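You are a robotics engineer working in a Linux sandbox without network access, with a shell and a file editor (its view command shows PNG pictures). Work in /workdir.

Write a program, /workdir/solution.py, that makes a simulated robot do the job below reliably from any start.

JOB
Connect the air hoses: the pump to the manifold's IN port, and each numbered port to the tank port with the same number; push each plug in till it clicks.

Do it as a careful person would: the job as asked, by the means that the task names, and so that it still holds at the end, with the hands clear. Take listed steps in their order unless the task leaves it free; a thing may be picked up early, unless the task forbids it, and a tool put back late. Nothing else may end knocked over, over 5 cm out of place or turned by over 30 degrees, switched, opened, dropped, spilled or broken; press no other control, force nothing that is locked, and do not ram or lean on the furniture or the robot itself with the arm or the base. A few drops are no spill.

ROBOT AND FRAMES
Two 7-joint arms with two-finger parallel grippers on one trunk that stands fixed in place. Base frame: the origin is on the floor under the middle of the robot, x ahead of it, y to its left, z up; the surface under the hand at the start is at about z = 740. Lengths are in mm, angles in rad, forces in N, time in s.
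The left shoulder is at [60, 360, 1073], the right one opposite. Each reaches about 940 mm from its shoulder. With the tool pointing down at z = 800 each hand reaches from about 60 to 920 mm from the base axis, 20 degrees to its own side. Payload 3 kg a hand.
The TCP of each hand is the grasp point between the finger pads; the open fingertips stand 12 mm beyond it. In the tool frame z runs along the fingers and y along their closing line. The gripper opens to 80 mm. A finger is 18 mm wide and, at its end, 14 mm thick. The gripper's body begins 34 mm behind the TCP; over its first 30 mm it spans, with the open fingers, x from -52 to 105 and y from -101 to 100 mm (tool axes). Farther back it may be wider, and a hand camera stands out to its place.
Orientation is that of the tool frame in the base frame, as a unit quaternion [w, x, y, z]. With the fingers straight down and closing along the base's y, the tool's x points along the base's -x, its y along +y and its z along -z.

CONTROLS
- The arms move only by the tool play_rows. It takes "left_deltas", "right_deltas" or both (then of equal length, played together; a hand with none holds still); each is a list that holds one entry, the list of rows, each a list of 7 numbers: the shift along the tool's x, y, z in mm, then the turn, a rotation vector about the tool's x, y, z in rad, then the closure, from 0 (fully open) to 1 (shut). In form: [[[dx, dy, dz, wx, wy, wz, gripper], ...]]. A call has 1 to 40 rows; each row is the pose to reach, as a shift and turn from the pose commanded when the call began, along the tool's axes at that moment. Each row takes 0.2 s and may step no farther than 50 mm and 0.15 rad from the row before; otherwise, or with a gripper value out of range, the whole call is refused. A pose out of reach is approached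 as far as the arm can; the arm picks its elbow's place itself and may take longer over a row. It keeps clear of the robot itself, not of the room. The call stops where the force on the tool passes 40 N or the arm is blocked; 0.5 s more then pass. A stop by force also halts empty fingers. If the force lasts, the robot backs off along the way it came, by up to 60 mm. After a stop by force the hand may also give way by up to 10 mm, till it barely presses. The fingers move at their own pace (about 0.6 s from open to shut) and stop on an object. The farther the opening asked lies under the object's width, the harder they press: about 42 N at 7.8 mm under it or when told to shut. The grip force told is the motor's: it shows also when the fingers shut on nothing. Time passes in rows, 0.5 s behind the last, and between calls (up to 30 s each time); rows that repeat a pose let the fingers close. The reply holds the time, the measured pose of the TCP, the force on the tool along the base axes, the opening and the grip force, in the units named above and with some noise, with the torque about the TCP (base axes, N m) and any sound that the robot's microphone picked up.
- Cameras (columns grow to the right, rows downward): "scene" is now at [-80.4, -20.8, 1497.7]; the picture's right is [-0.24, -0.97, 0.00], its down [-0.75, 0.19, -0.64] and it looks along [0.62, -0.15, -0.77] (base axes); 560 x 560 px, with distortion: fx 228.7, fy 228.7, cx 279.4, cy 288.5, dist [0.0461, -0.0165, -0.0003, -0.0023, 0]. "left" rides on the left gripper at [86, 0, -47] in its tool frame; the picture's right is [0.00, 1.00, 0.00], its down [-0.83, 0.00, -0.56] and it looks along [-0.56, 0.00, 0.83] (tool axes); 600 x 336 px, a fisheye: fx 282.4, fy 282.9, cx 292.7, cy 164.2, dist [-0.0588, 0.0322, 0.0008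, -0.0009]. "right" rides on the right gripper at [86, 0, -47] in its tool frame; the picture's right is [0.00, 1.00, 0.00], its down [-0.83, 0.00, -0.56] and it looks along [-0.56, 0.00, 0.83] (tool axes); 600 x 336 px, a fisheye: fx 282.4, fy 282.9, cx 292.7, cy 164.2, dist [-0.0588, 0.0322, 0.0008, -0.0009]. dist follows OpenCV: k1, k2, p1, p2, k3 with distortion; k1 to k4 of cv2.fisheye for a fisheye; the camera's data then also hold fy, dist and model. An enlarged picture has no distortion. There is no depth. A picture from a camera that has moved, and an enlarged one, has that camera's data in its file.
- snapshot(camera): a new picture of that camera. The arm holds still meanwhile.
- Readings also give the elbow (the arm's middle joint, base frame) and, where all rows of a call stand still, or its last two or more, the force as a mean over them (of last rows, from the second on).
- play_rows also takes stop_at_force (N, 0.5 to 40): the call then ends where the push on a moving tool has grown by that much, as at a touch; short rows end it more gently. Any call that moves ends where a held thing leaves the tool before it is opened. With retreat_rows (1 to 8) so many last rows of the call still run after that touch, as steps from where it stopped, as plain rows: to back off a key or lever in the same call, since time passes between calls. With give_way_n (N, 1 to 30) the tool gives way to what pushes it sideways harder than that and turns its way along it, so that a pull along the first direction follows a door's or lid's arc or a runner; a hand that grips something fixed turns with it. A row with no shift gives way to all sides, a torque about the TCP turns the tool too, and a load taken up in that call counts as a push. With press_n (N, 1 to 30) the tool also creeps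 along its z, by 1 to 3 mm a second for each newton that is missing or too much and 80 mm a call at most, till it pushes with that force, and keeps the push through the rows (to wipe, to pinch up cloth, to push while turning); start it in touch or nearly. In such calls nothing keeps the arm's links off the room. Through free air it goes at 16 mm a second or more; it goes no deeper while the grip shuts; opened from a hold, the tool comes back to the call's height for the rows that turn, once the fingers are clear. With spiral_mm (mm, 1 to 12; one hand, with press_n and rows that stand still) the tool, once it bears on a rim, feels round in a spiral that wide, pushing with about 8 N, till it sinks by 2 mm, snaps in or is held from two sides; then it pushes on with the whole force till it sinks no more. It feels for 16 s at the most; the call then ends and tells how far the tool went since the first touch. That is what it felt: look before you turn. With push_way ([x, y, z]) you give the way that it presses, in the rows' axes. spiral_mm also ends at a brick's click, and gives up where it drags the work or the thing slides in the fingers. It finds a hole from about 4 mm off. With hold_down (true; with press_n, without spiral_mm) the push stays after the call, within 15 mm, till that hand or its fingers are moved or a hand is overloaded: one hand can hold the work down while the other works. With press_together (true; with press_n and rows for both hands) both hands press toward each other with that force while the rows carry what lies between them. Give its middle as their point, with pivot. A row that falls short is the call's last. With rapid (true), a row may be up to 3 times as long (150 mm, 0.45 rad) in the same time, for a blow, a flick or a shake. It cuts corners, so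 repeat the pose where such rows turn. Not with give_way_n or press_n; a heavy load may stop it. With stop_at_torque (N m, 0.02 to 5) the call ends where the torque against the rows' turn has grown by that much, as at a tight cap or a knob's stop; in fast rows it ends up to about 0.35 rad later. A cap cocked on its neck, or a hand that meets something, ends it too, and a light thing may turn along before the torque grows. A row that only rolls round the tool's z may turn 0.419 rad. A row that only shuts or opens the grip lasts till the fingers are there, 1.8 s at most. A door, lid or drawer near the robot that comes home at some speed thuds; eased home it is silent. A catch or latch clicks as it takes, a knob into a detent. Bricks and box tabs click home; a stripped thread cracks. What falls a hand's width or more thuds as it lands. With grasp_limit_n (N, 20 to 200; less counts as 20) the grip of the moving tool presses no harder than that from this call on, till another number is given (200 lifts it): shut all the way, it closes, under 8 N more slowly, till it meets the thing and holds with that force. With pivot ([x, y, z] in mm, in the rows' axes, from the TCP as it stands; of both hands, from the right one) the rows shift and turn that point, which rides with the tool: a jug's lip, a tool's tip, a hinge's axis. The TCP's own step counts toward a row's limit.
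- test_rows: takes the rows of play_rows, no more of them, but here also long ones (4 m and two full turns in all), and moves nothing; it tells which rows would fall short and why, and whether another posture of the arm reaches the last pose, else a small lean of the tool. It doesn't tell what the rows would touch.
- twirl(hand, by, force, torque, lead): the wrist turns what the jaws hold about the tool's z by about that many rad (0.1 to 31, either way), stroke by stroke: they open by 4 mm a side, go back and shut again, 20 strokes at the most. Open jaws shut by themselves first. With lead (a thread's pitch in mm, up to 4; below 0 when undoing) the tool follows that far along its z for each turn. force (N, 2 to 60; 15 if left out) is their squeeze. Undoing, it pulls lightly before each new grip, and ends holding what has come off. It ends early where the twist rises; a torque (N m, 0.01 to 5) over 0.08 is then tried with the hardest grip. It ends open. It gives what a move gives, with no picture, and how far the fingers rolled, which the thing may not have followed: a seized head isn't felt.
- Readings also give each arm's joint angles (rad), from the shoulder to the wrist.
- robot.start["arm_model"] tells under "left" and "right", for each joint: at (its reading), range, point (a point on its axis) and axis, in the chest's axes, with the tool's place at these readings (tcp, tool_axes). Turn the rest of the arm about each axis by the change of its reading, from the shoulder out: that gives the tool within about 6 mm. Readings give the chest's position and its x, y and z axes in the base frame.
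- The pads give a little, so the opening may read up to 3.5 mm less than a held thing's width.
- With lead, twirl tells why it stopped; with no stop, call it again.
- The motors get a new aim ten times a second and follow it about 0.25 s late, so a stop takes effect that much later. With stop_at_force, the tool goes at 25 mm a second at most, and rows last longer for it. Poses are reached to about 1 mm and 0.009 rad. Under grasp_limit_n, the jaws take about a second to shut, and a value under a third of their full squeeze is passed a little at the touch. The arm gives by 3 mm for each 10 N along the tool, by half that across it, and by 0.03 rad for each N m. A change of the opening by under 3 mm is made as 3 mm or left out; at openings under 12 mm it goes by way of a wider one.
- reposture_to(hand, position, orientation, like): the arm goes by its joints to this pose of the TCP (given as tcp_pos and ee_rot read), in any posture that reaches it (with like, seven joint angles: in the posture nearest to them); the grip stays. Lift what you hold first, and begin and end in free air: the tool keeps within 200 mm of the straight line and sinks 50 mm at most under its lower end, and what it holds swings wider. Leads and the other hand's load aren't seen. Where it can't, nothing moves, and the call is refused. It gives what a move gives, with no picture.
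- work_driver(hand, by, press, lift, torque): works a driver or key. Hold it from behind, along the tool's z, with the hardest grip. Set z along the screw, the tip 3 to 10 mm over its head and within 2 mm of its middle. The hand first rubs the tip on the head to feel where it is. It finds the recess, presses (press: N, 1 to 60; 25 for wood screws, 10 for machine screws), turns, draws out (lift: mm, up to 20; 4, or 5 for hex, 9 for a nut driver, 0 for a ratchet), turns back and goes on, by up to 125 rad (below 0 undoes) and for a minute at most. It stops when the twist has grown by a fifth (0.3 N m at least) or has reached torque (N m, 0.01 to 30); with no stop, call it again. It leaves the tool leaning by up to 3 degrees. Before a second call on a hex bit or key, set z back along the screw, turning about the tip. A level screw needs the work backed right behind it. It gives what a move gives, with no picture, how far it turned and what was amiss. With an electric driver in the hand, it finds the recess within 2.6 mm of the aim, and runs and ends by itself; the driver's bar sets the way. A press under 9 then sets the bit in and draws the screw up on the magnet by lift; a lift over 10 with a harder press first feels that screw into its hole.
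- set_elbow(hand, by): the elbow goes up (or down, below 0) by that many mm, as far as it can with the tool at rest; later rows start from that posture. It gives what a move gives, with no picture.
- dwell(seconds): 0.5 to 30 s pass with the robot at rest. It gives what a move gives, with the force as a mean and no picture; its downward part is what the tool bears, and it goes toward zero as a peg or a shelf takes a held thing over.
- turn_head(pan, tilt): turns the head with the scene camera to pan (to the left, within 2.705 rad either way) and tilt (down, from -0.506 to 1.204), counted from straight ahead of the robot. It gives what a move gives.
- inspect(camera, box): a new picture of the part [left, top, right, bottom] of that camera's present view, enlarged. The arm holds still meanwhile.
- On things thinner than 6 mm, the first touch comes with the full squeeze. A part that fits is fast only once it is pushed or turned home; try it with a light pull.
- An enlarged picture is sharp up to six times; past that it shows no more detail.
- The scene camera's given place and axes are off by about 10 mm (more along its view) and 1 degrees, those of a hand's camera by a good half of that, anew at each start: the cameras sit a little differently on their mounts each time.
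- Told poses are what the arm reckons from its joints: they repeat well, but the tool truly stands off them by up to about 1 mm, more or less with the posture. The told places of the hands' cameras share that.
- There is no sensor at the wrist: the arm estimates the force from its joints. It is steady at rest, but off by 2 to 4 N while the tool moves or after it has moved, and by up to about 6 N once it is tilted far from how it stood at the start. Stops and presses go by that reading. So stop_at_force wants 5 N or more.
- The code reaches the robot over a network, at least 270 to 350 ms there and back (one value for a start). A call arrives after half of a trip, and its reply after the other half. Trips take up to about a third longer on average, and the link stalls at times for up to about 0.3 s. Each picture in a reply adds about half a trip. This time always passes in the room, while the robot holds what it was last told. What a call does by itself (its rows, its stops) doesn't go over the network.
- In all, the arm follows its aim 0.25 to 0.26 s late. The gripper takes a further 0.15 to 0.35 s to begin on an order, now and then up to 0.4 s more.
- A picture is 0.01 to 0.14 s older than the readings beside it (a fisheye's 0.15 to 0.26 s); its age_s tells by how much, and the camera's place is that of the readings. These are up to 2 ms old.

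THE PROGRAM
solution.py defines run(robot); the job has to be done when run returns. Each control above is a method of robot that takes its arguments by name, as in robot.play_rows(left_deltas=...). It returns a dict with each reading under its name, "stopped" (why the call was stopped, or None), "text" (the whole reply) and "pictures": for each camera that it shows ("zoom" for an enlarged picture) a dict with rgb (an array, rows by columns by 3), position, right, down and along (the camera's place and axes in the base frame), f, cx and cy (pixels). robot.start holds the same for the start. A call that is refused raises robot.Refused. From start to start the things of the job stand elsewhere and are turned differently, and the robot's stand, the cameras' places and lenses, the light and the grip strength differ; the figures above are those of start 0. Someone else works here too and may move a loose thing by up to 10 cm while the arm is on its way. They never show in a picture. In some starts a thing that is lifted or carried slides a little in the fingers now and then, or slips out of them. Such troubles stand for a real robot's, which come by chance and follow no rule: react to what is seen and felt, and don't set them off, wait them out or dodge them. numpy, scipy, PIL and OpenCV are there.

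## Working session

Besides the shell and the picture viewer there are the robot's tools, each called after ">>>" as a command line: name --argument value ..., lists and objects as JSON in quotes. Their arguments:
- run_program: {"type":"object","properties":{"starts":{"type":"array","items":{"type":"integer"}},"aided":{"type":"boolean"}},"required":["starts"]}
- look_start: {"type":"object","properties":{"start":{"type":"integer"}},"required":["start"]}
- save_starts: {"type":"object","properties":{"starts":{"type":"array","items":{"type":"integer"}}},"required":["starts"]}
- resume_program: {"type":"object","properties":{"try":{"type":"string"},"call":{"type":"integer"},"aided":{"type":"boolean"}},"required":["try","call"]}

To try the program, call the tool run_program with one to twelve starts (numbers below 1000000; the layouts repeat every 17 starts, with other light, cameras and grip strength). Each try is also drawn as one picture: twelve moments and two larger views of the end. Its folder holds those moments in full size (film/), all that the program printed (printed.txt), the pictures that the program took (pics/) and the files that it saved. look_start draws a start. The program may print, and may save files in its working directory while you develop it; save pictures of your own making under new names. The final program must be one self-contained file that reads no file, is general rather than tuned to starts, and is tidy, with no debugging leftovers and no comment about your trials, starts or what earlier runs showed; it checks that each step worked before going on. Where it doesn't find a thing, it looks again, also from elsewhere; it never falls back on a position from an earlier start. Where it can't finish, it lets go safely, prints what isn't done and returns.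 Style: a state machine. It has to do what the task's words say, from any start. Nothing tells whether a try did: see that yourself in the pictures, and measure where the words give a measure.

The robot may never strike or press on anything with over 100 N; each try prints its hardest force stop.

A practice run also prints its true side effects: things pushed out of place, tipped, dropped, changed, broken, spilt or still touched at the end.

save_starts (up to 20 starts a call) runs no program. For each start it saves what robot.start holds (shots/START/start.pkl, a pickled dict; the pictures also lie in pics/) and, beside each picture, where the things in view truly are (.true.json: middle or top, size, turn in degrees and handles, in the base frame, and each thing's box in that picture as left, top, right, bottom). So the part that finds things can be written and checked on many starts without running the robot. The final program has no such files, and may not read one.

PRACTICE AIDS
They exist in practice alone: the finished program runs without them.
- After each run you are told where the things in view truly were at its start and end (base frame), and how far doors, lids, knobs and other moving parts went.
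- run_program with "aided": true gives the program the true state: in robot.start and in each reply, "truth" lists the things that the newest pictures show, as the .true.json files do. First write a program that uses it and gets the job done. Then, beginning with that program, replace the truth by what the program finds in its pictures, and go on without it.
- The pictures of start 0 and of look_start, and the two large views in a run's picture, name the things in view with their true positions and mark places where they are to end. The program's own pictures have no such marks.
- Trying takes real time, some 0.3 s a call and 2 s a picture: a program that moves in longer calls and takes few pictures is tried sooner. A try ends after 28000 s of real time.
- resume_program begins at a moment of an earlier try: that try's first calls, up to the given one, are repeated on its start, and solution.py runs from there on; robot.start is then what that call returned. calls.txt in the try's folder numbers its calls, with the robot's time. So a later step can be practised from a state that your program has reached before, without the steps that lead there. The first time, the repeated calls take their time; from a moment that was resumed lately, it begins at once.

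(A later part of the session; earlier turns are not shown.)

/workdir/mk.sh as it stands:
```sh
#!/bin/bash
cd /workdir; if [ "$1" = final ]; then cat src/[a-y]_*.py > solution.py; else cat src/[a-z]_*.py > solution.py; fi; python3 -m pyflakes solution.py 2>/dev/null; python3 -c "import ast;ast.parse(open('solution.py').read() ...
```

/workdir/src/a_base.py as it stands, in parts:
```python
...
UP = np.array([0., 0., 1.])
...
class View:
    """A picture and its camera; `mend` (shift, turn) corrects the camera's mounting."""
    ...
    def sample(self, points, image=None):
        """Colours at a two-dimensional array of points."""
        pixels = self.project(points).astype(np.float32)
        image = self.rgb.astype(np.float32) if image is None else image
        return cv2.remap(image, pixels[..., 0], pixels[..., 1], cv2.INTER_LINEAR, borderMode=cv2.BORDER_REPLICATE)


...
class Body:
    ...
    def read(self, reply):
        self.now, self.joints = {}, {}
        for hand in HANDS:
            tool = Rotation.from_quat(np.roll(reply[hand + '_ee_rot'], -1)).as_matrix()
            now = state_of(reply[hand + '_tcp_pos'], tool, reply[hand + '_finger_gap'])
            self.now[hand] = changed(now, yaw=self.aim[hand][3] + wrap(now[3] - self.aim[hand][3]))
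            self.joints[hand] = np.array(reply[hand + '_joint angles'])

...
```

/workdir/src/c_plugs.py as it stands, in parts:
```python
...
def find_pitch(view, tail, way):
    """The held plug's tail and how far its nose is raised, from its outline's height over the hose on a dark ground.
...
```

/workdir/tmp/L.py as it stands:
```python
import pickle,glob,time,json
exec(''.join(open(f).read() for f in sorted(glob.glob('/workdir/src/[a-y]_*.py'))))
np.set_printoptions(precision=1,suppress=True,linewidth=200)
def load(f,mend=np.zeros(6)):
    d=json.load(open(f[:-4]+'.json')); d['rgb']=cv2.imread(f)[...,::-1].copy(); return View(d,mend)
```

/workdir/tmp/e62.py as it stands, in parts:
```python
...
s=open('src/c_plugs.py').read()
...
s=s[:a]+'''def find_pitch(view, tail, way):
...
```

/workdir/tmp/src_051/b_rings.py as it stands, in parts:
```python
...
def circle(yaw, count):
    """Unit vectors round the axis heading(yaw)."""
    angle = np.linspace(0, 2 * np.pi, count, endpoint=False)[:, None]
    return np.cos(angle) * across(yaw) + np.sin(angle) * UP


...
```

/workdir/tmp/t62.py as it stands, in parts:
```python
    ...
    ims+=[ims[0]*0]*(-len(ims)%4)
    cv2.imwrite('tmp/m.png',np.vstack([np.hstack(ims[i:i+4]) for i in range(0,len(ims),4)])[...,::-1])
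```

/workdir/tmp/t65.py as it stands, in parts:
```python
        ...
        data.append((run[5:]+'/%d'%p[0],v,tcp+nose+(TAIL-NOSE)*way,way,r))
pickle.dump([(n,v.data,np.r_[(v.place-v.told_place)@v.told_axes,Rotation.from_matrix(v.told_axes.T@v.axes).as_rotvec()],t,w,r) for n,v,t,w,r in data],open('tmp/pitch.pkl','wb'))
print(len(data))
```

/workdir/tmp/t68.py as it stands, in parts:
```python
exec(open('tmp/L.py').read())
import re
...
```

```bash
cd /workdir && cat > tmp/t69.py <<'EOF'
exec(open('tmp/L.py').read())
data=[(n,View(d,m),t,w,r) for n,d,m,t,w,r in pickle.load(open('tmp/pitch.pkl','rb'))]
want=['59_start36/755','59_start36/782','59_start39/562','59_start39/618','59_start39/676','59_start43/621','59_start44/686']
sel=[d for d in data if d[0][1:] in want]
sel+=[d for d in data if d[0].startswith('059_start39') and 700<int(d[0].split('/')[1])<800][:1]
sel+=sorted([d for d in data if d[0][1:] not in want],key=lambda d:-d[4][1])[:2]+sorted([d for d in data if d[0][1:] not in want],key=lambda d:d[4][1])[:2]
ims=[]
for n,v,t,w,r in sel:
    h=np.arange(13,-11,-0.075); s=np.arange(-12,12,0.075)
    grid=t+h[:,None,None]*UP+s[:,None]*np.cross(w,UP)
    im=np.clip(v.sample(grid),0,255).astype(np.uint8).copy()
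    tail,p=find_pitch(v,t,w)
    cv2.circle(im,(160,int((13-(tail[2]-t[2]))/0.075)),3,(255,0,0),-1)
    cv2.putText(im,f'{n[1:]} t{r[1]:.0f} e{np.degrees(p):.0f}',(3,312),0,.6,(255,255,0),2); ims.append(im)
cv2.imwrite('tmp/m.png',np.vstack([np.hstack(ims[i:i+4]) for i in range(0,12,4)])[...,::-1])
EOF
python3 tmp/t69.py; grep -n "^NOSE\|MOUTH_RADIUS =\|^BARREL\|WAIST" src/c_plugs.py | head -5
```

```text
6:TAIL, WAIST, SHOULDER, NOSE = -20., -14., 11., 20.
31:    radius = np.where(along > SHOULDER, NOSE_RADIUS, np.interp(along, [TAIL, WAIST], [TAIL_RADIUS, BARREL]))
208:    pitches, rims = np.arange(-0.1, 0.35, 0.002), np.array([[WAIST], [SHOULDER]]) - TAIL
```

View /workdir/tmp/m.png

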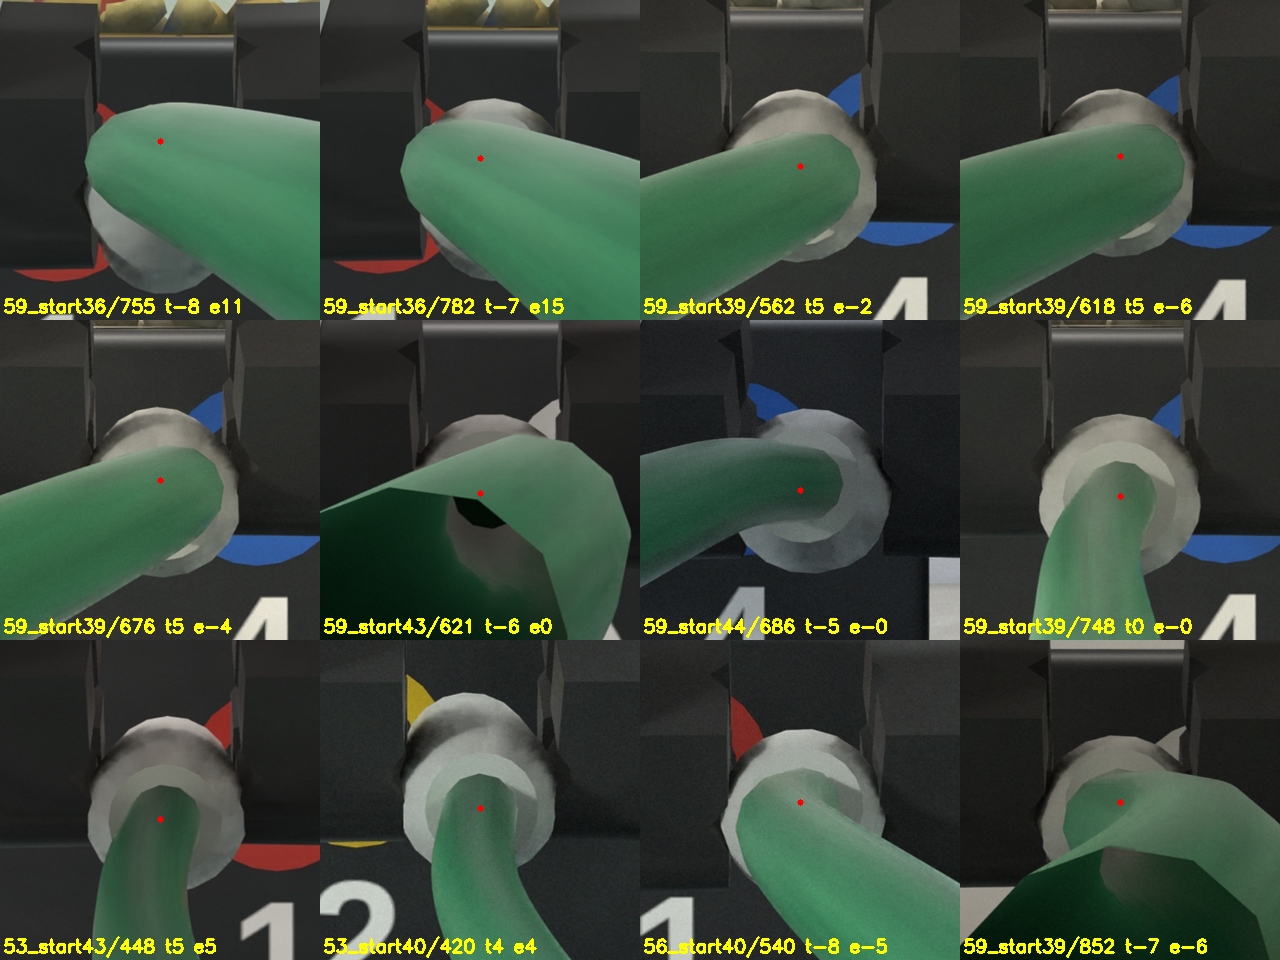

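```bash
cd /workdir && ./mk.sh final; wc -l solution.py; awk 'length>120{print FILENAME": "FNR": "length}' solution.py; grep -nE "truth|open\(|pickle|Dbg|FAULT|debug|start [0-9]|imwrite" solution.py; python3 - <<'EOF'
import ast,re,collections
src=open('/workdir/solution.py').read(); t=ast.parse(src)
words=collections.Counter(re.findall(r'[A-Za-z_]\w*',src))
names=set()
for n in ast.walk(t):
    if isinstance(n,(ast.FunctionDef,ast.ClassDef)): names.add(n.name)
    if isinstance(n,ast.Name) and isinstance(n.ctx,ast.Store): names.add(n.id)
    if isinstance(n,ast.Attribute) and isinstance(n.ctx,ast.Store): names.add(n.attr)
    if isinstance(n,ast.alias): names.add((n.asname or n.name).split('.')[0])
    if isinstance(n,ast.arg): names.add(n.arg)
print('used once:',sorted(x for x in names if words[x]<2))
EOF
sed -n 1,245p solution.py
```

```text
1413 solution.py
used once: []
"""Connects an air pump, a manifold and two twin tanks with push-fit hoses."""
from itertools import islice, product

import cv2
import numpy as np
from scipy.ndimage import median_filter
from scipy.optimize import least_squares, linear_sum_assignment
from scipy.spatial.transform import Rotation

HANDS = ('left', 'right')
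UP = np.array([0., 0., 1.])
TABLE = 740.
FINGERS_DOWN = np.diag([-1., 1., -1.])


class Trouble(Exception):
    """A step did not work; the state machine looks again and tries anew."""


# ---------------------------------------------------------------- geometry

def heading(yaw):
    return np.array([np.cos(yaw), np.sin(yaw), 0.])


def across(yaw):
    return np.array([-np.sin(yaw), np.cos(yaw), 0.])


def bearing(way):
    return np.arctan2(way[1], way[0])


def wrap(angle):
    return (angle + np.pi) % (2 * np.pi) - np.pi


def norm(v):
    return np.linalg.norm(v, axis=-1)


def pose(point, yaw=0., tilt=0., roll=0., gap=80.):
    """A hand's state: x, y, z, yaw, tilt (fingers forward), roll (left side up), gap."""
    return np.array([*point, yaw, tilt, roll, gap], float)


def changed(state, by=(0, 0, 0), **values):
    state = state.copy()
    state[:3] += by
    for name, value in values.items():
        state[('x', 'y', 'z', 'yaw', 'tilt', 'roll', 'gap').index(name)] = value
    return state


def axes(state):
    return Rotation.from_euler('ZXY', [state[3], state[5], -state[4]]).as_matrix() @ FINGERS_DOWN


def state_of(point, tool, gap=80.):
    yaw, roll, back = Rotation.from_matrix(tool @ FINGERS_DOWN).as_euler('ZXY')
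    return pose(point, yaw, -back, roll, gap)


def fill_in(last, goals, step, turn):
    """States of one or two hands through the goals, none farther than `step` and `turn` from the last."""
    states = []
    for goal in goals:
        move = goal - last
        count = int(max(norm(move[:, :3]).max() / step, norm(move[:, 3:6]).max() / turn)) + 1
        for i in range(1, count + 1):
            states.append(last + move * i / count)
            states[-1][:, 6] = goal[:, 6]
        last = goal
    return np.array(states)


# ---------------------------------------------------------------- pictures

class View:
    """A picture and its camera; `mend` (shift, turn) corrects the camera's mounting."""

    def __init__(self, data, mend=np.zeros(6)):
        self.data = data
        self.told_axes = np.array([data['right'], data['down'], data['along']], float).T
        self.told_place = np.array(data['position'], float)
        self.place = self.told_place + self.told_axes @ mend[:3]
        self.axes = self.told_axes @ Rotation.from_rotvec(mend[3:]).as_matrix()
        self.focal = np.array([data['f'], data.get('fy', data['f'])])
        self.middle = np.array([data['cx'], data['cy']])
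        self.rgb = data['rgb']

    def project(self, points):
        local = (np.asarray(points, float) - self.place) @ self.axes
        flat = local[..., :2] / np.maximum(local[..., 2:], 1e-3)
        r = norm(flat)[..., None] + 1e-9
        k = self.data.get('dist')
        if self.data.get('model') == 'fisheye':
            t = np.arctan(r)
            flat = flat * t * (1 + k[0] * t**2 + k[1] * t**4 + k[2] * t**6 + k[3] * t**8) / r
        elif k is not None:
            flat = flat * (1 + k[0] * r**2 + k[1] * r**4)
        return flat * self.focal + self.middle

    def ray(self, pixels):
        """Lines of sight of an enlarged (undistorted) picture."""
        flat = (np.asarray(pixels, float) - self.middle) / self.focal
        rays = np.concatenate([flat, np.ones_like(flat[..., :1])], -1) @ self.axes.T
        return rays / norm(rays)[..., None]

    def hit(self, pixels, point, normal=UP):
        rays = self.ray(pixels)
        return self.place + rays * ((point - self.place) @ normal / (rays @ normal))[..., None]

    def shows(self, points, margin=0):
        pixels = self.project(points)
        return np.all((pixels >= margin) & (pixels <= np.array(self.rgb.shape[1::-1]) - 1 - margin), -1)

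    def sample(self, points, image=None):
        """Colours at a two-dimensional array of points."""
        pixels = self.project(points).astype(np.float32)
        image = self.rgb.astype(np.float32) if image is None else image
        return cv2.remap(image, pixels[..., 0], pixels[..., 1], cv2.INTER_LINEAR, borderMode=cv2.BORDER_REPLICATE)


# ---------------------------------------------------------------- the robot

class Arm:
    """An arm's kinematics."""

    def __init__(self, start, hand):
        model, chest, turn = start['arm_model'][hand], start['chest position'], np.array(start['chest axes'])
        self.zero, self.limits = np.array(model['at']), np.array(model['range']).T
        self.points, self.axes = chest + model['point'] @ turn, model['axis'] @ turn
        self.frame = chest + (model['tcp'] + np.r_[np.zeros((1, 3)), model['tool_axes']]) @ turn

    def state(self, joints):
        """The hand's state at these joint angles."""
        frame = self.frame
        for point, axis, angle in list(zip(self.points, self.axes, joints - self.zero))[::-1]:
            frame = point + Rotation.from_rotvec(axis * angle).apply(frame - point)
        return state_of(frame[0], (frame[1:] - frame[0]).T)

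    def posture(self, state, like):
        """Joint angles near `like` that reach the state with the forearm unrolled, and by how much they miss it."""
        def misfit(joints):
            reached = self.state(joints)
            turn = Rotation.from_matrix(axes(state).T @ axes(reached)).as_rotvec()
            return np.r_[reached[:3] - state[:3], 200 * turn, 3 * joints[4], 0.3 * (joints - like)]

        low, high = self.limits[0] + 0.08, self.limits[1] - 0.08
        fit = least_squares(misfit, np.clip(like, low, high), bounds=(low, high), max_nfev=40)
        return fit.x, norm(fit.fun[:6])


class Body:
    """Moves the hands through lists of states and takes enlarged pictures."""

    def __init__(self, robot):
        self.robot, self.heard = robot, ''
        self.aim = {hand: pose((0, 0, 0)) for hand in HANDS}
        self.read(robot.start)
        self.aim = {hand: self.now[hand].copy() for hand in HANDS}
        self.arms = {hand: Arm(robot.start, hand) for hand in HANDS}
        self.lens = dict(robot.start['pictures'])
        self.mend = {camera: np.zeros(6) for camera in self.lens}
        self.mount = {}
        for hand in HANDS:
            view, tool = View(self.lens[hand]), axes(self.now[hand])
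            self.mount[hand] = tool.T @ (view.place - self.now[hand][:3]), tool.T @ view.axes

    def read(self, reply):
        self.now, self.joints = {}, {}
        for hand in HANDS:
            tool = Rotation.from_quat(np.roll(reply[hand + '_ee_rot'], -1)).as_matrix()
            now = state_of(reply[hand + '_tcp_pos'], tool, reply[hand + '_finger_gap'])
            self.now[hand] = changed(now, yaw=self.aim[hand][3] + wrap(now[3] - self.aim[hand][3]))
            self.joints[hand] = np.array(reply[hand + '_joint angles'])

    def steps(self, paths, step, turn):
        return fill_in(np.array([self.aim[hand] for hand in paths]), np.stack(list(paths.values()), 1), step, turn)

    def rows(self, hand, states):
        tool = axes(self.aim[hand])
        return [[*(tool.T @ (s[:3] - self.aim[hand][:3])).tolist(),
                 *Rotation.from_matrix(tool.T @ axes(s)).as_rotvec().tolist(),
                 float(np.clip(1 - s[6] / 80, 0, 1))] for s in states]

    def play(self, paths, step=48., turn=0.13, **options):
        """Runs {hand: [state, ...]}; returns why it stopped, or None."""
        states = self.steps(paths, step, turn)
        while len(states):
            start = np.array([self.aim[hand] for hand in paths])
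            within = norm(states[:40, :, 3:6] - start[:, 3:6]).max(1) < 2.4
            count = len(within) if within.all() else int(np.argmin(within))
            part, states = states[:count], states[count:]
            rows = {hand + '_deltas': [self.rows(hand, part[:, i])] for i, hand in enumerate(paths)}
            reply = self.robot.play_rows(**rows, **options)
            self.aim.update(zip(paths, part[-1].copy()))
            self.read(reply)
            self.heard += ' '.join(line for line in reply['text'].splitlines() if line.startswith('heard'))
            if reply['stopped']:
                for i, hand in enumerate(paths):
                    self.aim[hand] = self.aim_after_stop(hand, start[i], part[-1, i], reply['stopped'])
                return reply['stopped']
        return None

    def aim_after_stop(self, hand, start, goal, why):
        now = self.now[hand]
        way = goal[:3] - start[:3]
        if "row's line" in why and norm(way) > 0 and np.allclose(start[3:6], goal[3:6]):
            return changed(start, way * ((now[:3] - start[:3]) @ way) / (way @ way), gap=goal[6])
        return changed(now, gap=goal[6])

    def arrived(self, hand):
        miss = self.now[hand] - self.aim[hand]
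        return norm(miss[:3]) < 6 and norm(miss[3:6]) < 0.06

    def reposture(self, hand, state, joints):
        orientation = np.roll(Rotation.from_matrix(axes(state)).as_quat(), 1)
        reply = self.robot.reposture_to(hand=hand, position=state[:3].tolist(), orientation=orientation.tolist(),
                                        like=list(joints))
        self.aim[hand] = changed(state, gap=self.aim[hand][6])
        self.read(reply)
        if reply['stopped']:
            self.aim[hand] = self.now[hand].copy()

    def camera(self, name):
        """The camera as it stands now, with its whole field of view."""
        data = self.lens[name]
        if name in HANDS:
            tool, (place, turn) = axes(self.now[name]), self.mount[name]
            right, down, along = (tool @ turn).T
            data = dict(data, position=self.now[name][:3] + tool @ place, right=right, down=down, along=along)
        return View(data, self.mend[name])

    def look(self, name, points):
        """An enlarged picture that takes in the given points."""
        whole = self.camera(name)
        pixels = whole.project(np.reshape(points, (-1, 3)))
        size = np.array(whole.rgb.shape[1::-1])
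        half = np.clip(np.ptp(pixels, axis=0).max() / 2, size.max() / 12, size.min() / 2)
        middle = np.clip((pixels.min(0) + pixels.max(0)) / 2, half, size - half)
        box = [int(round(v)) for v in (*(middle - half), *(middle + half))]
        return View(self.robot.inspect(camera=name, box=box)['pictures']['zoom'], self.mend[name])
```

```bash
cd /workdir && cp solution.py tmp/final_060.py && cp -r src tmp/src_060 && md5sum solution.py
```

```text
9a6a1e18297b93181c10fbd84fe0b712  solution.py
```

>>> run_program --starts '[57,58,59,60,61,62,63,64,65,66,67,68]' --aided false

```text
start 57: the program ran to its end; ended at 896 s after 452 calls; force stops 0; side effects: none; picture: runs/060_start57/film.png
truly, at the start (base frame, mm): green air hose middle [736.0, -137.0, 748.0]; hose plug middle [737.0, 133.0, 751.0], turned -164.0 degrees; hose plug middle [736.0, -406.0, 752.0], turned -33.0 degrees; green air hose middle [698.0, -236.0, 748.0]; hose plug middle [699.0, 33.0, 751.0], turned -164.0 degrees; hose plug middle [697.0, -506.0, 752.0], turned -33.0 degrees; green air hose middle [660.0, -136.0, 748.0]; hose plug middle [661.0, 133.0, 751.0], turned -164.0 degrees; hose plug middle [660.0, -406.0, 751.0], turned -9.0 degrees; green air hose middle [622.0, -236.0, 748.0]; hose plug middle [623.0, 33.0, 751.0], turned -157.0 degrees; hose plug middle [621.0, -505.0, 751.0], turned -10.0 degrees; green air hose middle [584.0, -136.0, 748.0]; hose plug middle [585.0, 133.0, 751.0], turned -155.0 degrees; hose plug middle [584.0, -405.0, 751.0], turned -10.0 degrees
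truly, at the end (base frame, mm): green air hose middle [694.0, -74.0, 763.0]; hose plug middle [783.0, 130.0, 787.0], turned 84.0 degrees; hose plug middle [782.0, -277.0, 787.0], turned 105.0 degrees; green air hose middle [654.0, -371.0, 764.0]; hose plug middle [782.0, -235.0, 786.0], turned -78.0 degrees; hose plug middle [779.0, -504.0, 786.0], turned 174.0 degrees; green air hose middle [653.0, -73.0, 763.0]; hose plug middle [782.0, 47.0, 786.0], turned 66.0 degrees; hose plug middle [782.0, -190.0, 786.0], turned 102.0 degrees; green air hose middle [644.0, -376.0, 765.0]; hose plug middle [782.0, -322.0, 786.0], turned 77.0 degrees; hose plug middle [779.0, -421.0, 787.0], turned 101.0 degrees; green air hose middle [645.0, -109.0, 766.0]; hose plug middle [779.0, -54.0, 787.0], turned 103.0 degrees; hose plug middle [783.0, -147.0, 787.0], turned 98.0 degrees; grey rubber mat middle [728.0, -187.0, 742.0], turned -90.0 degrees
all five hoses are connected, and each plug has clicked

start 58: the program ran to its end; ended at 1076 s after 506 calls; force stops 0; side effects: none; picture: runs/060_start58/film.png
truly, at the start (base frame, mm): green air hose middle [690.0, -127.0, 748.0]; hose plug middle [695.0, 142.0, 751.0], turned -165.0 degrees; hose plug middle [684.0, -397.0, 752.0], turned -34.0 degrees; green air hose middle [649.0, -226.0, 748.0]; hose plug middle [655.0, 43.0, 751.0], turned -165.0 degrees; hose plug middle [643.0, -496.0, 752.0], turned -34.0 degrees; green air hose middle [614.0, -126.0, 748.0]; hose plug middle [620.0, 144.0, 751.0], turned -165.0 degrees; hose plug middle [608.0, -395.0, 751.0], turned -10.0 degrees; green air hose middle [573.0, -225.0, 748.0]; hose plug middle [579.0, 44.0, 751.0], turned -158.0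 degrees; hose plug middle [567.0, -494.0, 751.0], turned -11.0 degrees; green air hose middle [538.0, -124.0, 748.0]; hose plug middle [544.0, 145.0, 751.0], turned -156.0 degrees; hose plug middle [532.0, -393.0, 751.0], turned -11.0 degrees; green and red twin tank middle [790.0, 96.0, 822.0], turned -91.0 degrees
truly, at the end (base frame, mm): green air hose middle [652.0, -66.0, 763.0]; hose plug middle [740.0, 138.0, 787.0], turned 84.0 degrees; hose plug middle [741.0, -269.0, 787.0], turned 94.0 degrees; green air hose middle [609.0, -359.0, 763.0]; hose plug middle [741.0, -227.0, 786.0], turned 82.0 degrees; hose plug middle [727.0, -495.0, 786.0], turned 100.0 degrees; green air hose middle [611.0, -65.0, 763.0]; hose plug middle [739.0, 55.0, 786.0], turned 79.0 degrees; hose plug middle [743.0, -182.0, 786.0], turned 101.0 degrees; green air hose middle [598.0, -362.0, 764.0]; hose plug middle [740.0, -314.0, 786.0], turned -84.0 degrees; hose plug middle [729.0, -412.0, 787.0], turned 108.0 degrees; green air hose middle [604.0, -100.0, 766.0]; hose plug middle [737.0, -46.0, 787.0], turned 93.0 degrees; hose plug middle [743.0, -139.0, 787.0], turned 97.0 degrees; air manifold middle [788.0, -227.0, 776.0], turned -91.0 degrees
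line_up: the plug has tipped in the fingers
all five hoses are connected, and each plug has clicked

start 59: the program ran to its end; ended at 962 s after 463 calls; force stops 0; side effects: none; picture: runs/060_start59/film.png
truly, at the start (base frame, mm): green air hose middle [680.0, -147.0, 748.0]; hose plug middle [672.0, 122.0, 751.0], turned -162.0 degrees; hose plug middle [689.0, -416.0, 752.0], turned -31.0 degrees; green air hose middle [646.0, -248.0, 748.0]; hose plug middle [637.0, 21.0, 751.0], turned -162.0 degrees; hose plug middle [654.0, -517.0, 752.0], turned -31.0 degrees; green air hose middle [604.0, -149.0, 748.0]; hose plug middle [596.0, 120.0, 751.0], turned -162.0 degrees; hose plug middle [613.0, -419.0, 751.0], turned -7.0 degrees; green air hose middle [570.0, -251.0, 748.0]; hose plug middle [561.0, 19.0, 751.0], turned -155.0 degrees; hose plug middle [578.0, -520.0, 751.0], turned -8.0 degrees; green air hose middle [528.0, -152.0, 748.0]; hose plug middle [520.0, 117.0, 751.0], turned -153.0 degrees; hose plug middle [537.0, -421.0, 751.0], turned -8.0 degrees; green and red twin tank middle [768.0, 81.0, 822.0], turned -88.0 degrees
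truly, at the end (base frame, mm): green air hose middle [634.0, -89.0, 763.0]; hose plug middle [714.0, 118.0, 787.0], turned 34.0 degrees; hose plug middle [734.0, -285.0, 787.0], turned 99.0 degrees; green air hose middle [609.0, -383.0, 763.0]; hose plug middle [733.0, -243.0, 786.0], turned -71.0 degrees; hose plug middle [736.0, -512.0, 786.0], turned 136.0 degrees; green air hose middle [596.0, -89.0, 763.0]; hose plug middle [719.0, 35.0, 786.0], turned 78.0 degrees; hose plug middle [731.0, -198.0, 786.0], turned 110.0 degrees; green air hose middle [598.0, -386.0, 764.0]; hose plug middle [735.0, -330.0, 786.0], turned -82.0 degrees; hose plug middle [733.0, -429.0, 787.0], turned 172.0 degrees; green air hose middle [590.0, -124.0, 767.0]; hose plug middle [720.0, -63.0, 788.0], turned 105.0 degrees; hose plug middle [730.0, -155.0, 787.0], turned 101.0 degrees; air manifold middle [780.0, -241.0, 776.0], turned -89.0 degrees
all five hoses are connected, and each plug has clicked

start 60: the program ran to its end; ended at 929 s after 455 calls; force stops 0; side effects: none; picture: runs/060_start60/film.png
truly, at the start (base frame, mm): green air hose middle [733.0, -138.0, 748.0]; hose plug middle [730.0, 131.0, 751.0], turned -164.0 degrees; hose plug middle [736.0, -407.0, 752.0], turned -32.0 degrees; green air hose middle [696.0, -238.0, 748.0]; hose plug middle [694.0, 31.0, 751.0], turned -163.0 degrees; hose plug middle [699.0, -508.0, 752.0], turned -32.0 degrees; green air hose middle [657.0, -139.0, 748.0]; hose plug middle [654.0, 130.0, 751.0], turned -163.0 degrees; hose plug middle [660.0, -408.0, 751.0], turned -8.0 degrees; green air hose middle [620.0, -239.0, 748.0]; hose plug middle [618.0, 30.0, 751.0], turned -156.0 degrees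; hose plug middle [623.0, -508.0, 751.0], turned -9.0 degrees; green air hose middle [581.0, -140.0, 748.0]; hose plug middle [578.0, 130.0, 751.0], turned -154.0 degrees; hose plug middle [584.0, -409.0, 751.0], turned -9.0 degrees; grey rubber mat middle [722.0, -188.0, 742.0], turned -89.0 degrees
truly, at the end (base frame, mm): green air hose middle [691.0, -76.0, 763.0]; hose plug middle [776.0, 130.0, 787.0], turned 63.0 degrees; hose plug middle [782.0, -278.0, 787.0], turned 97.0 degrees; green air hose middle [657.0, -373.0, 763.0]; hose plug middle [781.0, -235.0, 786.0], turned 81.0 degrees; hose plug middle [783.0, -505.0, 786.0], turned 104.0 degrees; green air hose middle [649.0, -75.0, 763.0]; hose plug middle [776.0, 47.0, 786.0], turned 78.0 degrees; hose plug middle [781.0, -191.0, 786.0], turned 101.0 degrees; green air hose middle [645.0, -377.0, 764.0]; hose plug middle [782.0, -322.0, 787.0], turned -83.0 degrees; hose plug middle [781.0, -422.0, 787.0], turned 112.0 degrees; green air hose middle [642.0, -112.0, 767.0]; hose plug middle [776.0, -55.0, 788.0], turned 107.0 degrees; hose plug middle [781.0, -147.0, 787.0], turned 97.0 degrees; grey rubber mat middle [726.0, -188.0, 742.0], turned -89.0 degrees
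all five hoses are connected, and each plug has clicked

start 61: the program ran to its end; ended at 1203 s after 539 calls; force stops 0; side effects: none; picture: runs/060_start61/film.png
truly, at the start (base frame, mm): green air hose middle [735.0, -242.0, 748.0]; hose plug middle [736.0, 28.0, 751.0], turned -164.0 degrees; hose plug middle [734.0, -511.0, 752.0], turned -33.0 degrees; green air hose middle [696.0, -341.0, 748.0]; hose plug middle [697.0, -72.0, 751.0], turned -164.0 degrees; hose plug middle [695.0, -611.0, 752.0], turned -33.0 degrees; green air hose middle [659.0, -241.0, 748.0]; hose plug middle [660.0, 28.0, 751.0], turned -164.0 degrees; hose plug middle [658.0, -511.0, 751.0], turned -9.0 degrees; green air hose middle [620.0, -341.0, 748.0]; hose plug middle [621.0, -72.0, 751.0], turned -157.0 degrees; hose plug middle [619.0, -610.0, 751.0], turned -10.0 degrees; green air hose middle [583.0, -241.0, 748.0]; hose plug middle [584.0, 28.0, 751.0], turned -155.0 degrees; hose plug middle [582.0, -510.0, 751.0], turned -10.0 degrees; grey rubber mat middle [723.0, -292.0, 742.0], turned -90.0 degrees
truly, at the end (base frame, mm): green air hose middle [697.0, -184.0, 763.0]; hose plug middle [790.0, 20.0, 787.0], turned -78.0 degrees; hose plug middle [784.0, -385.0, 787.0], turned 103.0 degrees; green air hose middle [655.0, -477.0, 763.0]; hose plug middle [785.0, -342.0, 786.0], turned -77.0 degrees; hose plug middle [778.0, -610.0, 786.0], turned 133.0 degrees; green air hose middle [658.0, -179.0, 763.0]; hose plug middle [791.0, -63.0, 786.0], turned -39.0 degrees; hose plug middle [785.0, -298.0, 786.0], turned 105.0 degrees; green air hose middle [645.0, -479.0, 764.0]; hose plug middle [784.0, -429.0, 786.0], turned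 -83.0 degrees; hose plug middle [778.0, -527.0, 787.0], turned 101.0 degrees; green air hose middle [646.0, -214.0, 765.0]; hose plug middle [781.0, -162.0, 787.0], turned -86.0 degrees; hose plug middle [785.0, -254.0, 787.0], turned 103.0 degrees; grey rubber mat middle [728.0, -292.0, 742.0], turned -90.0 degrees
push: the plug did not click
all five hoses are connected, and each plug has clicked

start 62: the program ran to its end; ended at 950 s after 455 calls; force stops 0; side effects: none; picture: runs/060_start62/film.png
truly, at the start (base frame, mm): green air hose middle [676.0, -140.0, 748.0]; hose plug middle [674.0, 129.0, 751.0], turned -164.0 degrees; hose plug middle [677.0, -409.0, 752.0], turned -32.0 degrees; green air hose middle [638.0, -240.0, 748.0]; hose plug middle [636.0, 29.0, 751.0], turned -164.0 degrees; hose plug middle [640.0, -509.0, 752.0], turned -32.0 degrees; green air hose middle [600.0, -140.0, 748.0]; hose plug middle [598.0, 129.0, 751.0], turned -164.0 degrees; hose plug middle [601.0, -410.0, 751.0], turned -9.0 degrees; green air hose middle [562.0, -241.0, 748.0]; hose plug middle [560.0, 29.0, 751.0], turned -156.0 degrees; hose plug middle [564.0, -510.0, 751.0], turned -9.0 degrees; green air hose middle [524.0, -141.0, 748.0]; hose plug middle [522.0, 128.0, 751.0], turned -155.0 degrees; hose plug middle [525.0, -410.0, 751.0], turned -9.0 degrees; green and red twin tank middle [769.0, 86.0, 822.0], turned -90.0 degrees
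truly, at the end (base frame, mm): green air hose middle [634.0, -79.0, 763.0]; hose plug middle [719.0, 126.0, 787.0], turned 85.0 degrees; hose plug middle [726.0, -280.0, 787.0], turned 94.0 degrees; green air hose middle [598.0, -374.0, 763.0]; hose plug middle [725.0, -238.0, 786.0], turned -78.0 degrees; hose plug middle [722.0, -506.0, 786.0], turned -149.0 degrees; green air hose middle [593.0, -79.0, 763.0]; hose plug middle [719.0, 43.0, 786.0], turned 77.0 degrees; hose plug middle [725.0, -193.0, 786.0], turned 102.0 degrees; green air hose middle [587.0, -377.0, 764.0]; hose plug middle [726.0, -325.0, 786.0], turned -84.0 degrees; hose plug middle [721.0, -423.0, 787.0], turned -139.0 degrees; green air hose middle [585.0, -113.0, 766.0]; hose plug middle [719.0, -57.0, 787.0], turned 93.0 degrees; hose plug middle [725.0, -150.0, 787.0], turned 102.0 degrees; air manifold middle [772.0, -237.0, 776.0], turned -90.0 degrees
all five hoses are connected, and each plug has clicked

start 63: the program ran to its end; ended at 1007 s after 465 calls; force stops 0; side effects: none; picture: runs/060_start63/film.png
truly, at the start (base frame, mm): green air hose middle [677.0, -130.0, 748.0]; hose plug middle [677.0, 140.0, 751.0], turned -101.0 degrees; hose plug middle [677.0, -399.0, 751.0], turned -6.0 degrees; green air hose middle [639.0, -230.0, 748.0]; hose plug middle [639.0, 40.0, 751.0], turned -95.0 degrees; hose plug middle [639.0, -499.0, 751.0], turned -5.0 degrees; green air hose middle [601.0, -130.0, 748.0]; hose plug middle [601.0, 140.0, 751.0], turned -129.0 degrees; hose plug middle [601.0, -399.0, 751.0], turned -4.0 degrees; green air hose middle [563.0, -230.0, 748.0]; hose plug middle [563.0, 39.0, 751.0], turned -30.0 degrees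; hose plug middle [563.0, -499.0, 751.0], turned -5.0 degrees; green air hose middle [525.0, -130.0, 748.0]; hose plug middle [525.0, 139.0, 751.0], turned -30.0 degrees; hose plug middle [525.0, -399.0, 751.0], turned -5.0 degrees; green and red twin tank middle [772.0, 95.0, 822.0], turned -90.0 degrees
truly, at the end (base frame, mm): green air hose middle [636.0, -68.0, 763.0]; hose plug middle [722.0, 137.0, 787.0], turned 85.0 degrees; hose plug middle [727.0, -269.0, 787.0], turned 94.0 degrees; green air hose middle [599.0, -363.0, 763.0]; hose plug middle [727.0, -226.0, 786.0], turned 84.0 degrees; hose plug middle [722.0, -496.0, 786.0], turned 106.0 degrees; green air hose middle [595.0, -67.0, 763.0]; hose plug middle [722.0, 54.0, 786.0], turned 80.0 degrees; hose plug middle [727.0, -182.0, 786.0], turned 104.0 degrees; green air hose middle [588.0, -364.0, 764.0]; hose plug middle [727.0, -313.0, 786.0], turned -84.0 degrees; hose plug middle [722.0, -413.0, 787.0], turned 167.0 degrees; green air hose middle [588.0, -105.0, 766.0]; hose plug middle [721.0, -47.0, 787.0], turned 92.0 degrees; hose plug middle [727.0, -139.0, 787.0], turned 98.0 degrees; air manifold middle [774.0, -226.0, 776.0], turned -90.0 degrees
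all five hoses are connected, and each plug has clicked

start 64: the program ran to its end; ended at 941 s after 463 calls; force stops 0; side effects: none; picture: runs/060_start64/film.png
truly, at the start (base frame, mm): green air hose middle [677.0, -130.0, 748.0]; hose plug middle [677.0, 139.0, 751.0], turned -101.0 degrees; hose plug middle [677.0, -399.0, 751.0], turned -6.0 degrees; green air hose middle [639.0, -230.0, 748.0]; hose plug middle [639.0, 39.0, 751.0], turned -95.0 degrees; hose plug middle [639.0, -499.0, 751.0], turned -5.0 degrees; green air hose middle [601.0, -130.0, 748.0]; hose plug middle [601.0, 139.0, 751.0], turned -129.0 degrees; hose plug middle [601.0, -399.0, 751.0], turned -4.0 degrees; green air hose middle [563.0, -230.0, 748.0]; hose plug middle [563.0, 39.0, 751.0], turned -30.0 degrees; hose plug middle [563.0, -499.0, 751.0], turned -5.0 degrees; green air hose middle [525.0, -130.0, 748.0]; hose plug middle [525.0, 139.0, 751.0], turned -30.0 degrees; hose plug middle [525.0, -399.0, 751.0], turned -5.0 degrees; blue and yellow twin tank middle [772.0, -455.0, 822.0], turned -90.0 degrees
truly, at the end (base frame, mm): green air hose middle [635.0, -68.0, 763.0]; hose plug middle [722.0, 137.0, 787.0], turned 85.0 degrees; hose plug middle [724.0, -270.0, 787.0], turned 95.0 degrees; green air hose middle [597.0, -364.0, 763.0]; hose plug middle [725.0, -228.0, 786.0], turned -81.0 degrees; hose plug middle [720.0, -497.0, 786.0], turned -155.0 degrees; green air hose middle [594.0, -69.0, 763.0]; hose plug middle [721.0, 54.0, 786.0], turned -57.0 degrees; hose plug middle [725.0, -183.0, 786.0], turned 104.0 degrees; green air hose middle [586.0, -365.0, 764.0]; hose plug middle [724.0, -315.0, 786.0], turned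 -81.0 degrees; hose plug middle [720.0, -414.0, 787.0], turned 120.0 degrees; green air hose middle [586.0, -103.0, 767.0]; hose plug middle [720.0, -48.0, 788.0], turned 106.0 degrees; hose plug middle [725.0, -140.0, 787.0], turned 98.0 degrees; air manifold middle [772.0, -227.0, 776.0], turned -90.0 degrees
all five hoses are connected, and each plug has clicked

start 65: the program ran to its end; ended at 984 s after 467 calls; force stops 0; side effects: none; picture: runs/060_start65/film.png
truly, at the start (base frame, mm): green air hose middle [677.0, -130.0, 748.0]; hose plug middle [677.0, 140.0, 751.0], turned -101.0 degrees; hose plug middle [677.0, -399.0, 751.0], turned -6.0 degrees; green air hose middle [639.0, -230.0, 748.0]; hose plug middle [639.0, 40.0, 751.0], turned -95.0 degrees; hose plug middle [639.0, -499.0, 751.0], turned -5.0 degrees; green air hose middle [601.0, -130.0, 748.0]; hose plug middle [601.0, 140.0, 751.0], turned -129.0 degrees; hose plug middle [601.0, -399.0, 751.0], turned -4.0 degrees; green air hose middle [563.0, -230.0, 748.0]; hose plug middle [563.0, 39.0, 751.0], turned -30.0 degrees; hose plug middle [563.0, -499.0, 751.0], turned -5.0 degrees; green air hose middle [525.0, -130.0, 748.0]; hose plug middle [525.0, 139.0, 751.0], turned -30.0 degrees; hose plug middle [525.0, -399.0, 751.0], turned -5.0 degrees
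truly, at the end (base frame, mm): green air hose middle [632.0, -70.0, 763.0]; hose plug middle [721.0, 136.0, 787.0], turned -82.0 degrees; hose plug middle [726.0, -270.0, 787.0], turned -100.0 degrees; green air hose middle [598.0, -364.0, 763.0]; hose plug middle [726.0, -228.0, 786.0], turned 81.0 degrees; hose plug middle [722.0, -497.0, 786.0], turned 100.0 degrees; green air hose middle [594.0, -69.0, 763.0]; hose plug middle [722.0, 52.0, 786.0], turned 9.0 degrees; hose plug middle [726.0, -183.0, 786.0], turned 104.0 degrees; green air hose middle [587.0, -365.0, 764.0]; hose plug middle [725.0, -315.0, 786.0], turned -85.0 degrees; hose plug middle [721.0, -413.0, 786.0], turned 170.0 degrees; green air hose middle [587.0, -104.0, 766.0]; hose plug middle [721.0, -47.0, 787.0], turned 92.0 degrees; hose plug middle [726.0, -140.0, 787.0], turned 100.0 degrees; air manifold middle [773.0, -227.0, 776.0], turned -90.0 degrees
all five hoses are connected, and each plug has clicked

start 66: the program ran to its end; ended at 1050 s after 482 calls; force stops 0; side effects: none; picture: runs/060_start66/film.png
truly, at the start (base frame, mm): green air hose middle [677.0, -130.0, 748.0]; hose plug middle [677.0, 139.0, 751.0], turned -101.0 degrees; hose plug middle [677.0, -399.0, 751.0], turned -6.0 degrees; green air hose middle [639.0, -230.0, 748.0]; hose plug middle [639.0, 39.0, 751.0], turned -95.0 degrees; hose plug middle [639.0, -499.0, 751.0], turned -5.0 degrees; green air hose middle [601.0, -130.0, 748.0]; hose plug middle [601.0, 139.0, 751.0], turned -129.0 degrees; hose plug middle [601.0, -399.0, 751.0], turned -4.0 degrees; green air hose middle [563.0, -230.0, 748.0]; hose plug middle [563.0, 39.0, 751.0], turned -30.0 degrees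; hose plug middle [563.0, -499.0, 751.0], turned -5.0 degrees; green air hose middle [525.0, -130.0, 748.0]; hose plug middle [525.0, 139.0, 751.0], turned -30.0 degrees; hose plug middle [525.0, -399.0, 751.0], turned -5.0 degrees; green and red twin tank middle [772.0, 95.0, 822.0], turned -90.0 degrees
truly, at the end (base frame, mm): green air hose middle [633.0, -71.0, 763.0]; hose plug middle [721.0, 133.0, 787.0], turned 88.0 degrees; hose plug middle [727.0, -270.0, 787.0], turned 95.0 degrees; green air hose middle [599.0, -364.0, 764.0]; hose plug middle [728.0, -227.0, 786.0], turned -80.0 degrees; hose plug middle [723.0, -497.0, 786.0], turned -157.0 degrees; green air hose middle [596.0, -70.0, 763.0]; hose plug middle [724.0, 50.0, 786.0], turned 42.0 degrees; hose plug middle [728.0, -183.0, 786.0], turned 101.0 degrees; green air hose middle [588.0, -365.0, 764.0]; hose plug middle [727.0, -314.0, 786.0], turned -85.0 degrees; hose plug middle [722.0, -414.0, 786.0], turned 121.0 degrees; green air hose middle [588.0, -104.0, 766.0]; hose plug middle [721.0, -48.0, 787.0], turned 97.0 degrees; hose plug middle [728.0, -140.0, 787.0], turned 98.0 degrees; air manifold middle [774.0, -227.0, 776.0], turned -90.0 degrees
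all five hoses are connected, and each plug has clicked

start 67: the program ran to its end; ended at 1047 s after 532 calls; force stops 0; side effects: none; picture: runs/060_start67/film.png
truly, at the start (base frame, mm): green air hose middle [677.0, -130.0, 748.0]; hose plug middle [677.0, 140.0, 751.0], turned -101.0 degrees; hose plug middle [677.0, -399.0, 751.0], turned -6.0 degrees; green air hose middle [639.0, -230.0, 748.0]; hose plug middle [639.0, 40.0, 751.0], turned -95.0 degrees; hose plug middle [639.0, -499.0, 751.0], turned -5.0 degrees; green air hose middle [601.0, -130.0, 748.0]; hose plug middle [601.0, 140.0, 751.0], turned -129.0 degrees; hose plug middle [601.0, -399.0, 751.0], turned -4.0 degrees; green air hose middle [563.0, -230.0, 748.0]; hose plug middle [563.0, 39.0, 751.0], turned -30.0 degrees; hose plug middle [563.0, -499.0, 751.0], turned -5.0 degrees; green air hose middle [525.0, -130.0, 748.0]; hose plug middle [525.0, 139.0, 751.0], turned -30.0 degrees; hose plug middle [525.0, -399.0, 751.0], turned -5.0 degrees; blue and yellow twin tank middle [772.0, -455.0, 822.0], turned -90.0 degrees
truly, at the end (base frame, mm): green air hose middle [634.0, -70.0, 763.0]; hose plug middle [720.0, 136.0, 787.0], turned -34.0 degrees; hose plug middle [726.0, -270.0, 787.0], turned 96.0 degrees; green air hose middle [599.0, -365.0, 764.0]; hose plug middle [726.0, -227.0, 786.0], turned -70.0 degrees; hose plug middle [724.0, -497.0, 786.0], turned 105.0 degrees; green air hose middle [594.0, -68.0, 763.0]; hose plug middle [721.0, 52.0, 786.0], turned -76.0 degrees; hose plug middle [726.0, -183.0, 786.0], turned -116.0 degrees; green air hose middle [588.0, -367.0, 764.0]; hose plug middle [726.0, -314.0, 786.0], turned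 -80.0 degrees; hose plug middle [722.0, -414.0, 787.0], turned 112.0 degrees; green air hose middle [587.0, -102.0, 766.0]; hose plug middle [721.0, -46.0, 787.0], turned 97.0 degrees; hose plug middle [726.0, -139.0, 787.0], turned 101.0 degrees; air manifold middle [773.0, -227.0, 776.0], turned -90.0 degrees
sight_port: the port is not in sight
sight_port: the port is not in sight
all five hoses are connected, and each plug has clicked

start 68: the program ran to its end; ended at 911 s after 457 calls; force stops 0; side effects: none; picture: runs/060_start68/film.png
truly, at the start (base frame, mm): green air hose middle [687.0, -126.0, 748.0]; hose plug middle [685.0, 144.0, 751.0], turned -164.0 degrees; hose plug middle [688.0, -395.0, 752.0], turned -32.0 degrees; green air hose middle [649.0, -226.0, 748.0]; hose plug middle [648.0, 44.0, 751.0], turned -164.0 degrees; hose plug middle [651.0, -495.0, 752.0], turned -32.0 degrees; green air hose middle [611.0, -126.0, 748.0]; hose plug middle [609.0, 143.0, 751.0], turned -164.0 degrees; hose plug middle [612.0, -395.0, 751.0], turned -9.0 degrees; green air hose middle [573.0, -226.0, 748.0]; hose plug middle [572.0, 43.0, 751.0], turned -156.0 degrees; hose plug middle [575.0, -496.0, 751.0], turned -9.0 degrees; green air hose middle [535.0, -126.0, 748.0]; hose plug middle [533.0, 143.0, 751.0], turned -155.0 degrees; hose plug middle [536.0, -396.0, 751.0], turned -9.0 degrees; blue and yellow twin tank middle [784.0, -450.0, 822.0], turned -90.0 degrees
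truly, at the end (base frame, mm): green air hose middle [643.0, -64.0, 763.0]; hose plug middle [728.0, 142.0, 787.0], turned 84.0 degrees; hose plug middle [736.0, -264.0, 787.0], turned 96.0 degrees; green air hose middle [609.0, -358.0, 763.0]; hose plug middle [735.0, -222.0, 786.0], turned 82.0 degrees; hose plug middle [733.0, -491.0, 786.0], turned 120.0 degrees; green air hose middle [602.0, -64.0, 763.0]; hose plug middle [729.0, 59.0, 786.0], turned -78.0 degrees; hose plug middle [735.0, -177.0, 786.0], turned -105.0 degrees; green air hose middle [598.0, -362.0, 764.0]; hose plug middle [736.0, -309.0, 786.0], turned -83.0 degrees; hose plug middle [733.0, -408.0, 787.0], turned 170.0 degrees; green air hose middle [596.0, -97.0, 766.0]; hose plug middle [731.0, -42.0, 787.0], turned 95.0 degrees; hose plug middle [735.0, -134.0, 787.0], turned 99.0 degrees; air manifold middle [782.0, -221.0, 776.0], turned -90.0 degrees
all five hoses are connected, and each plug has clicked
```

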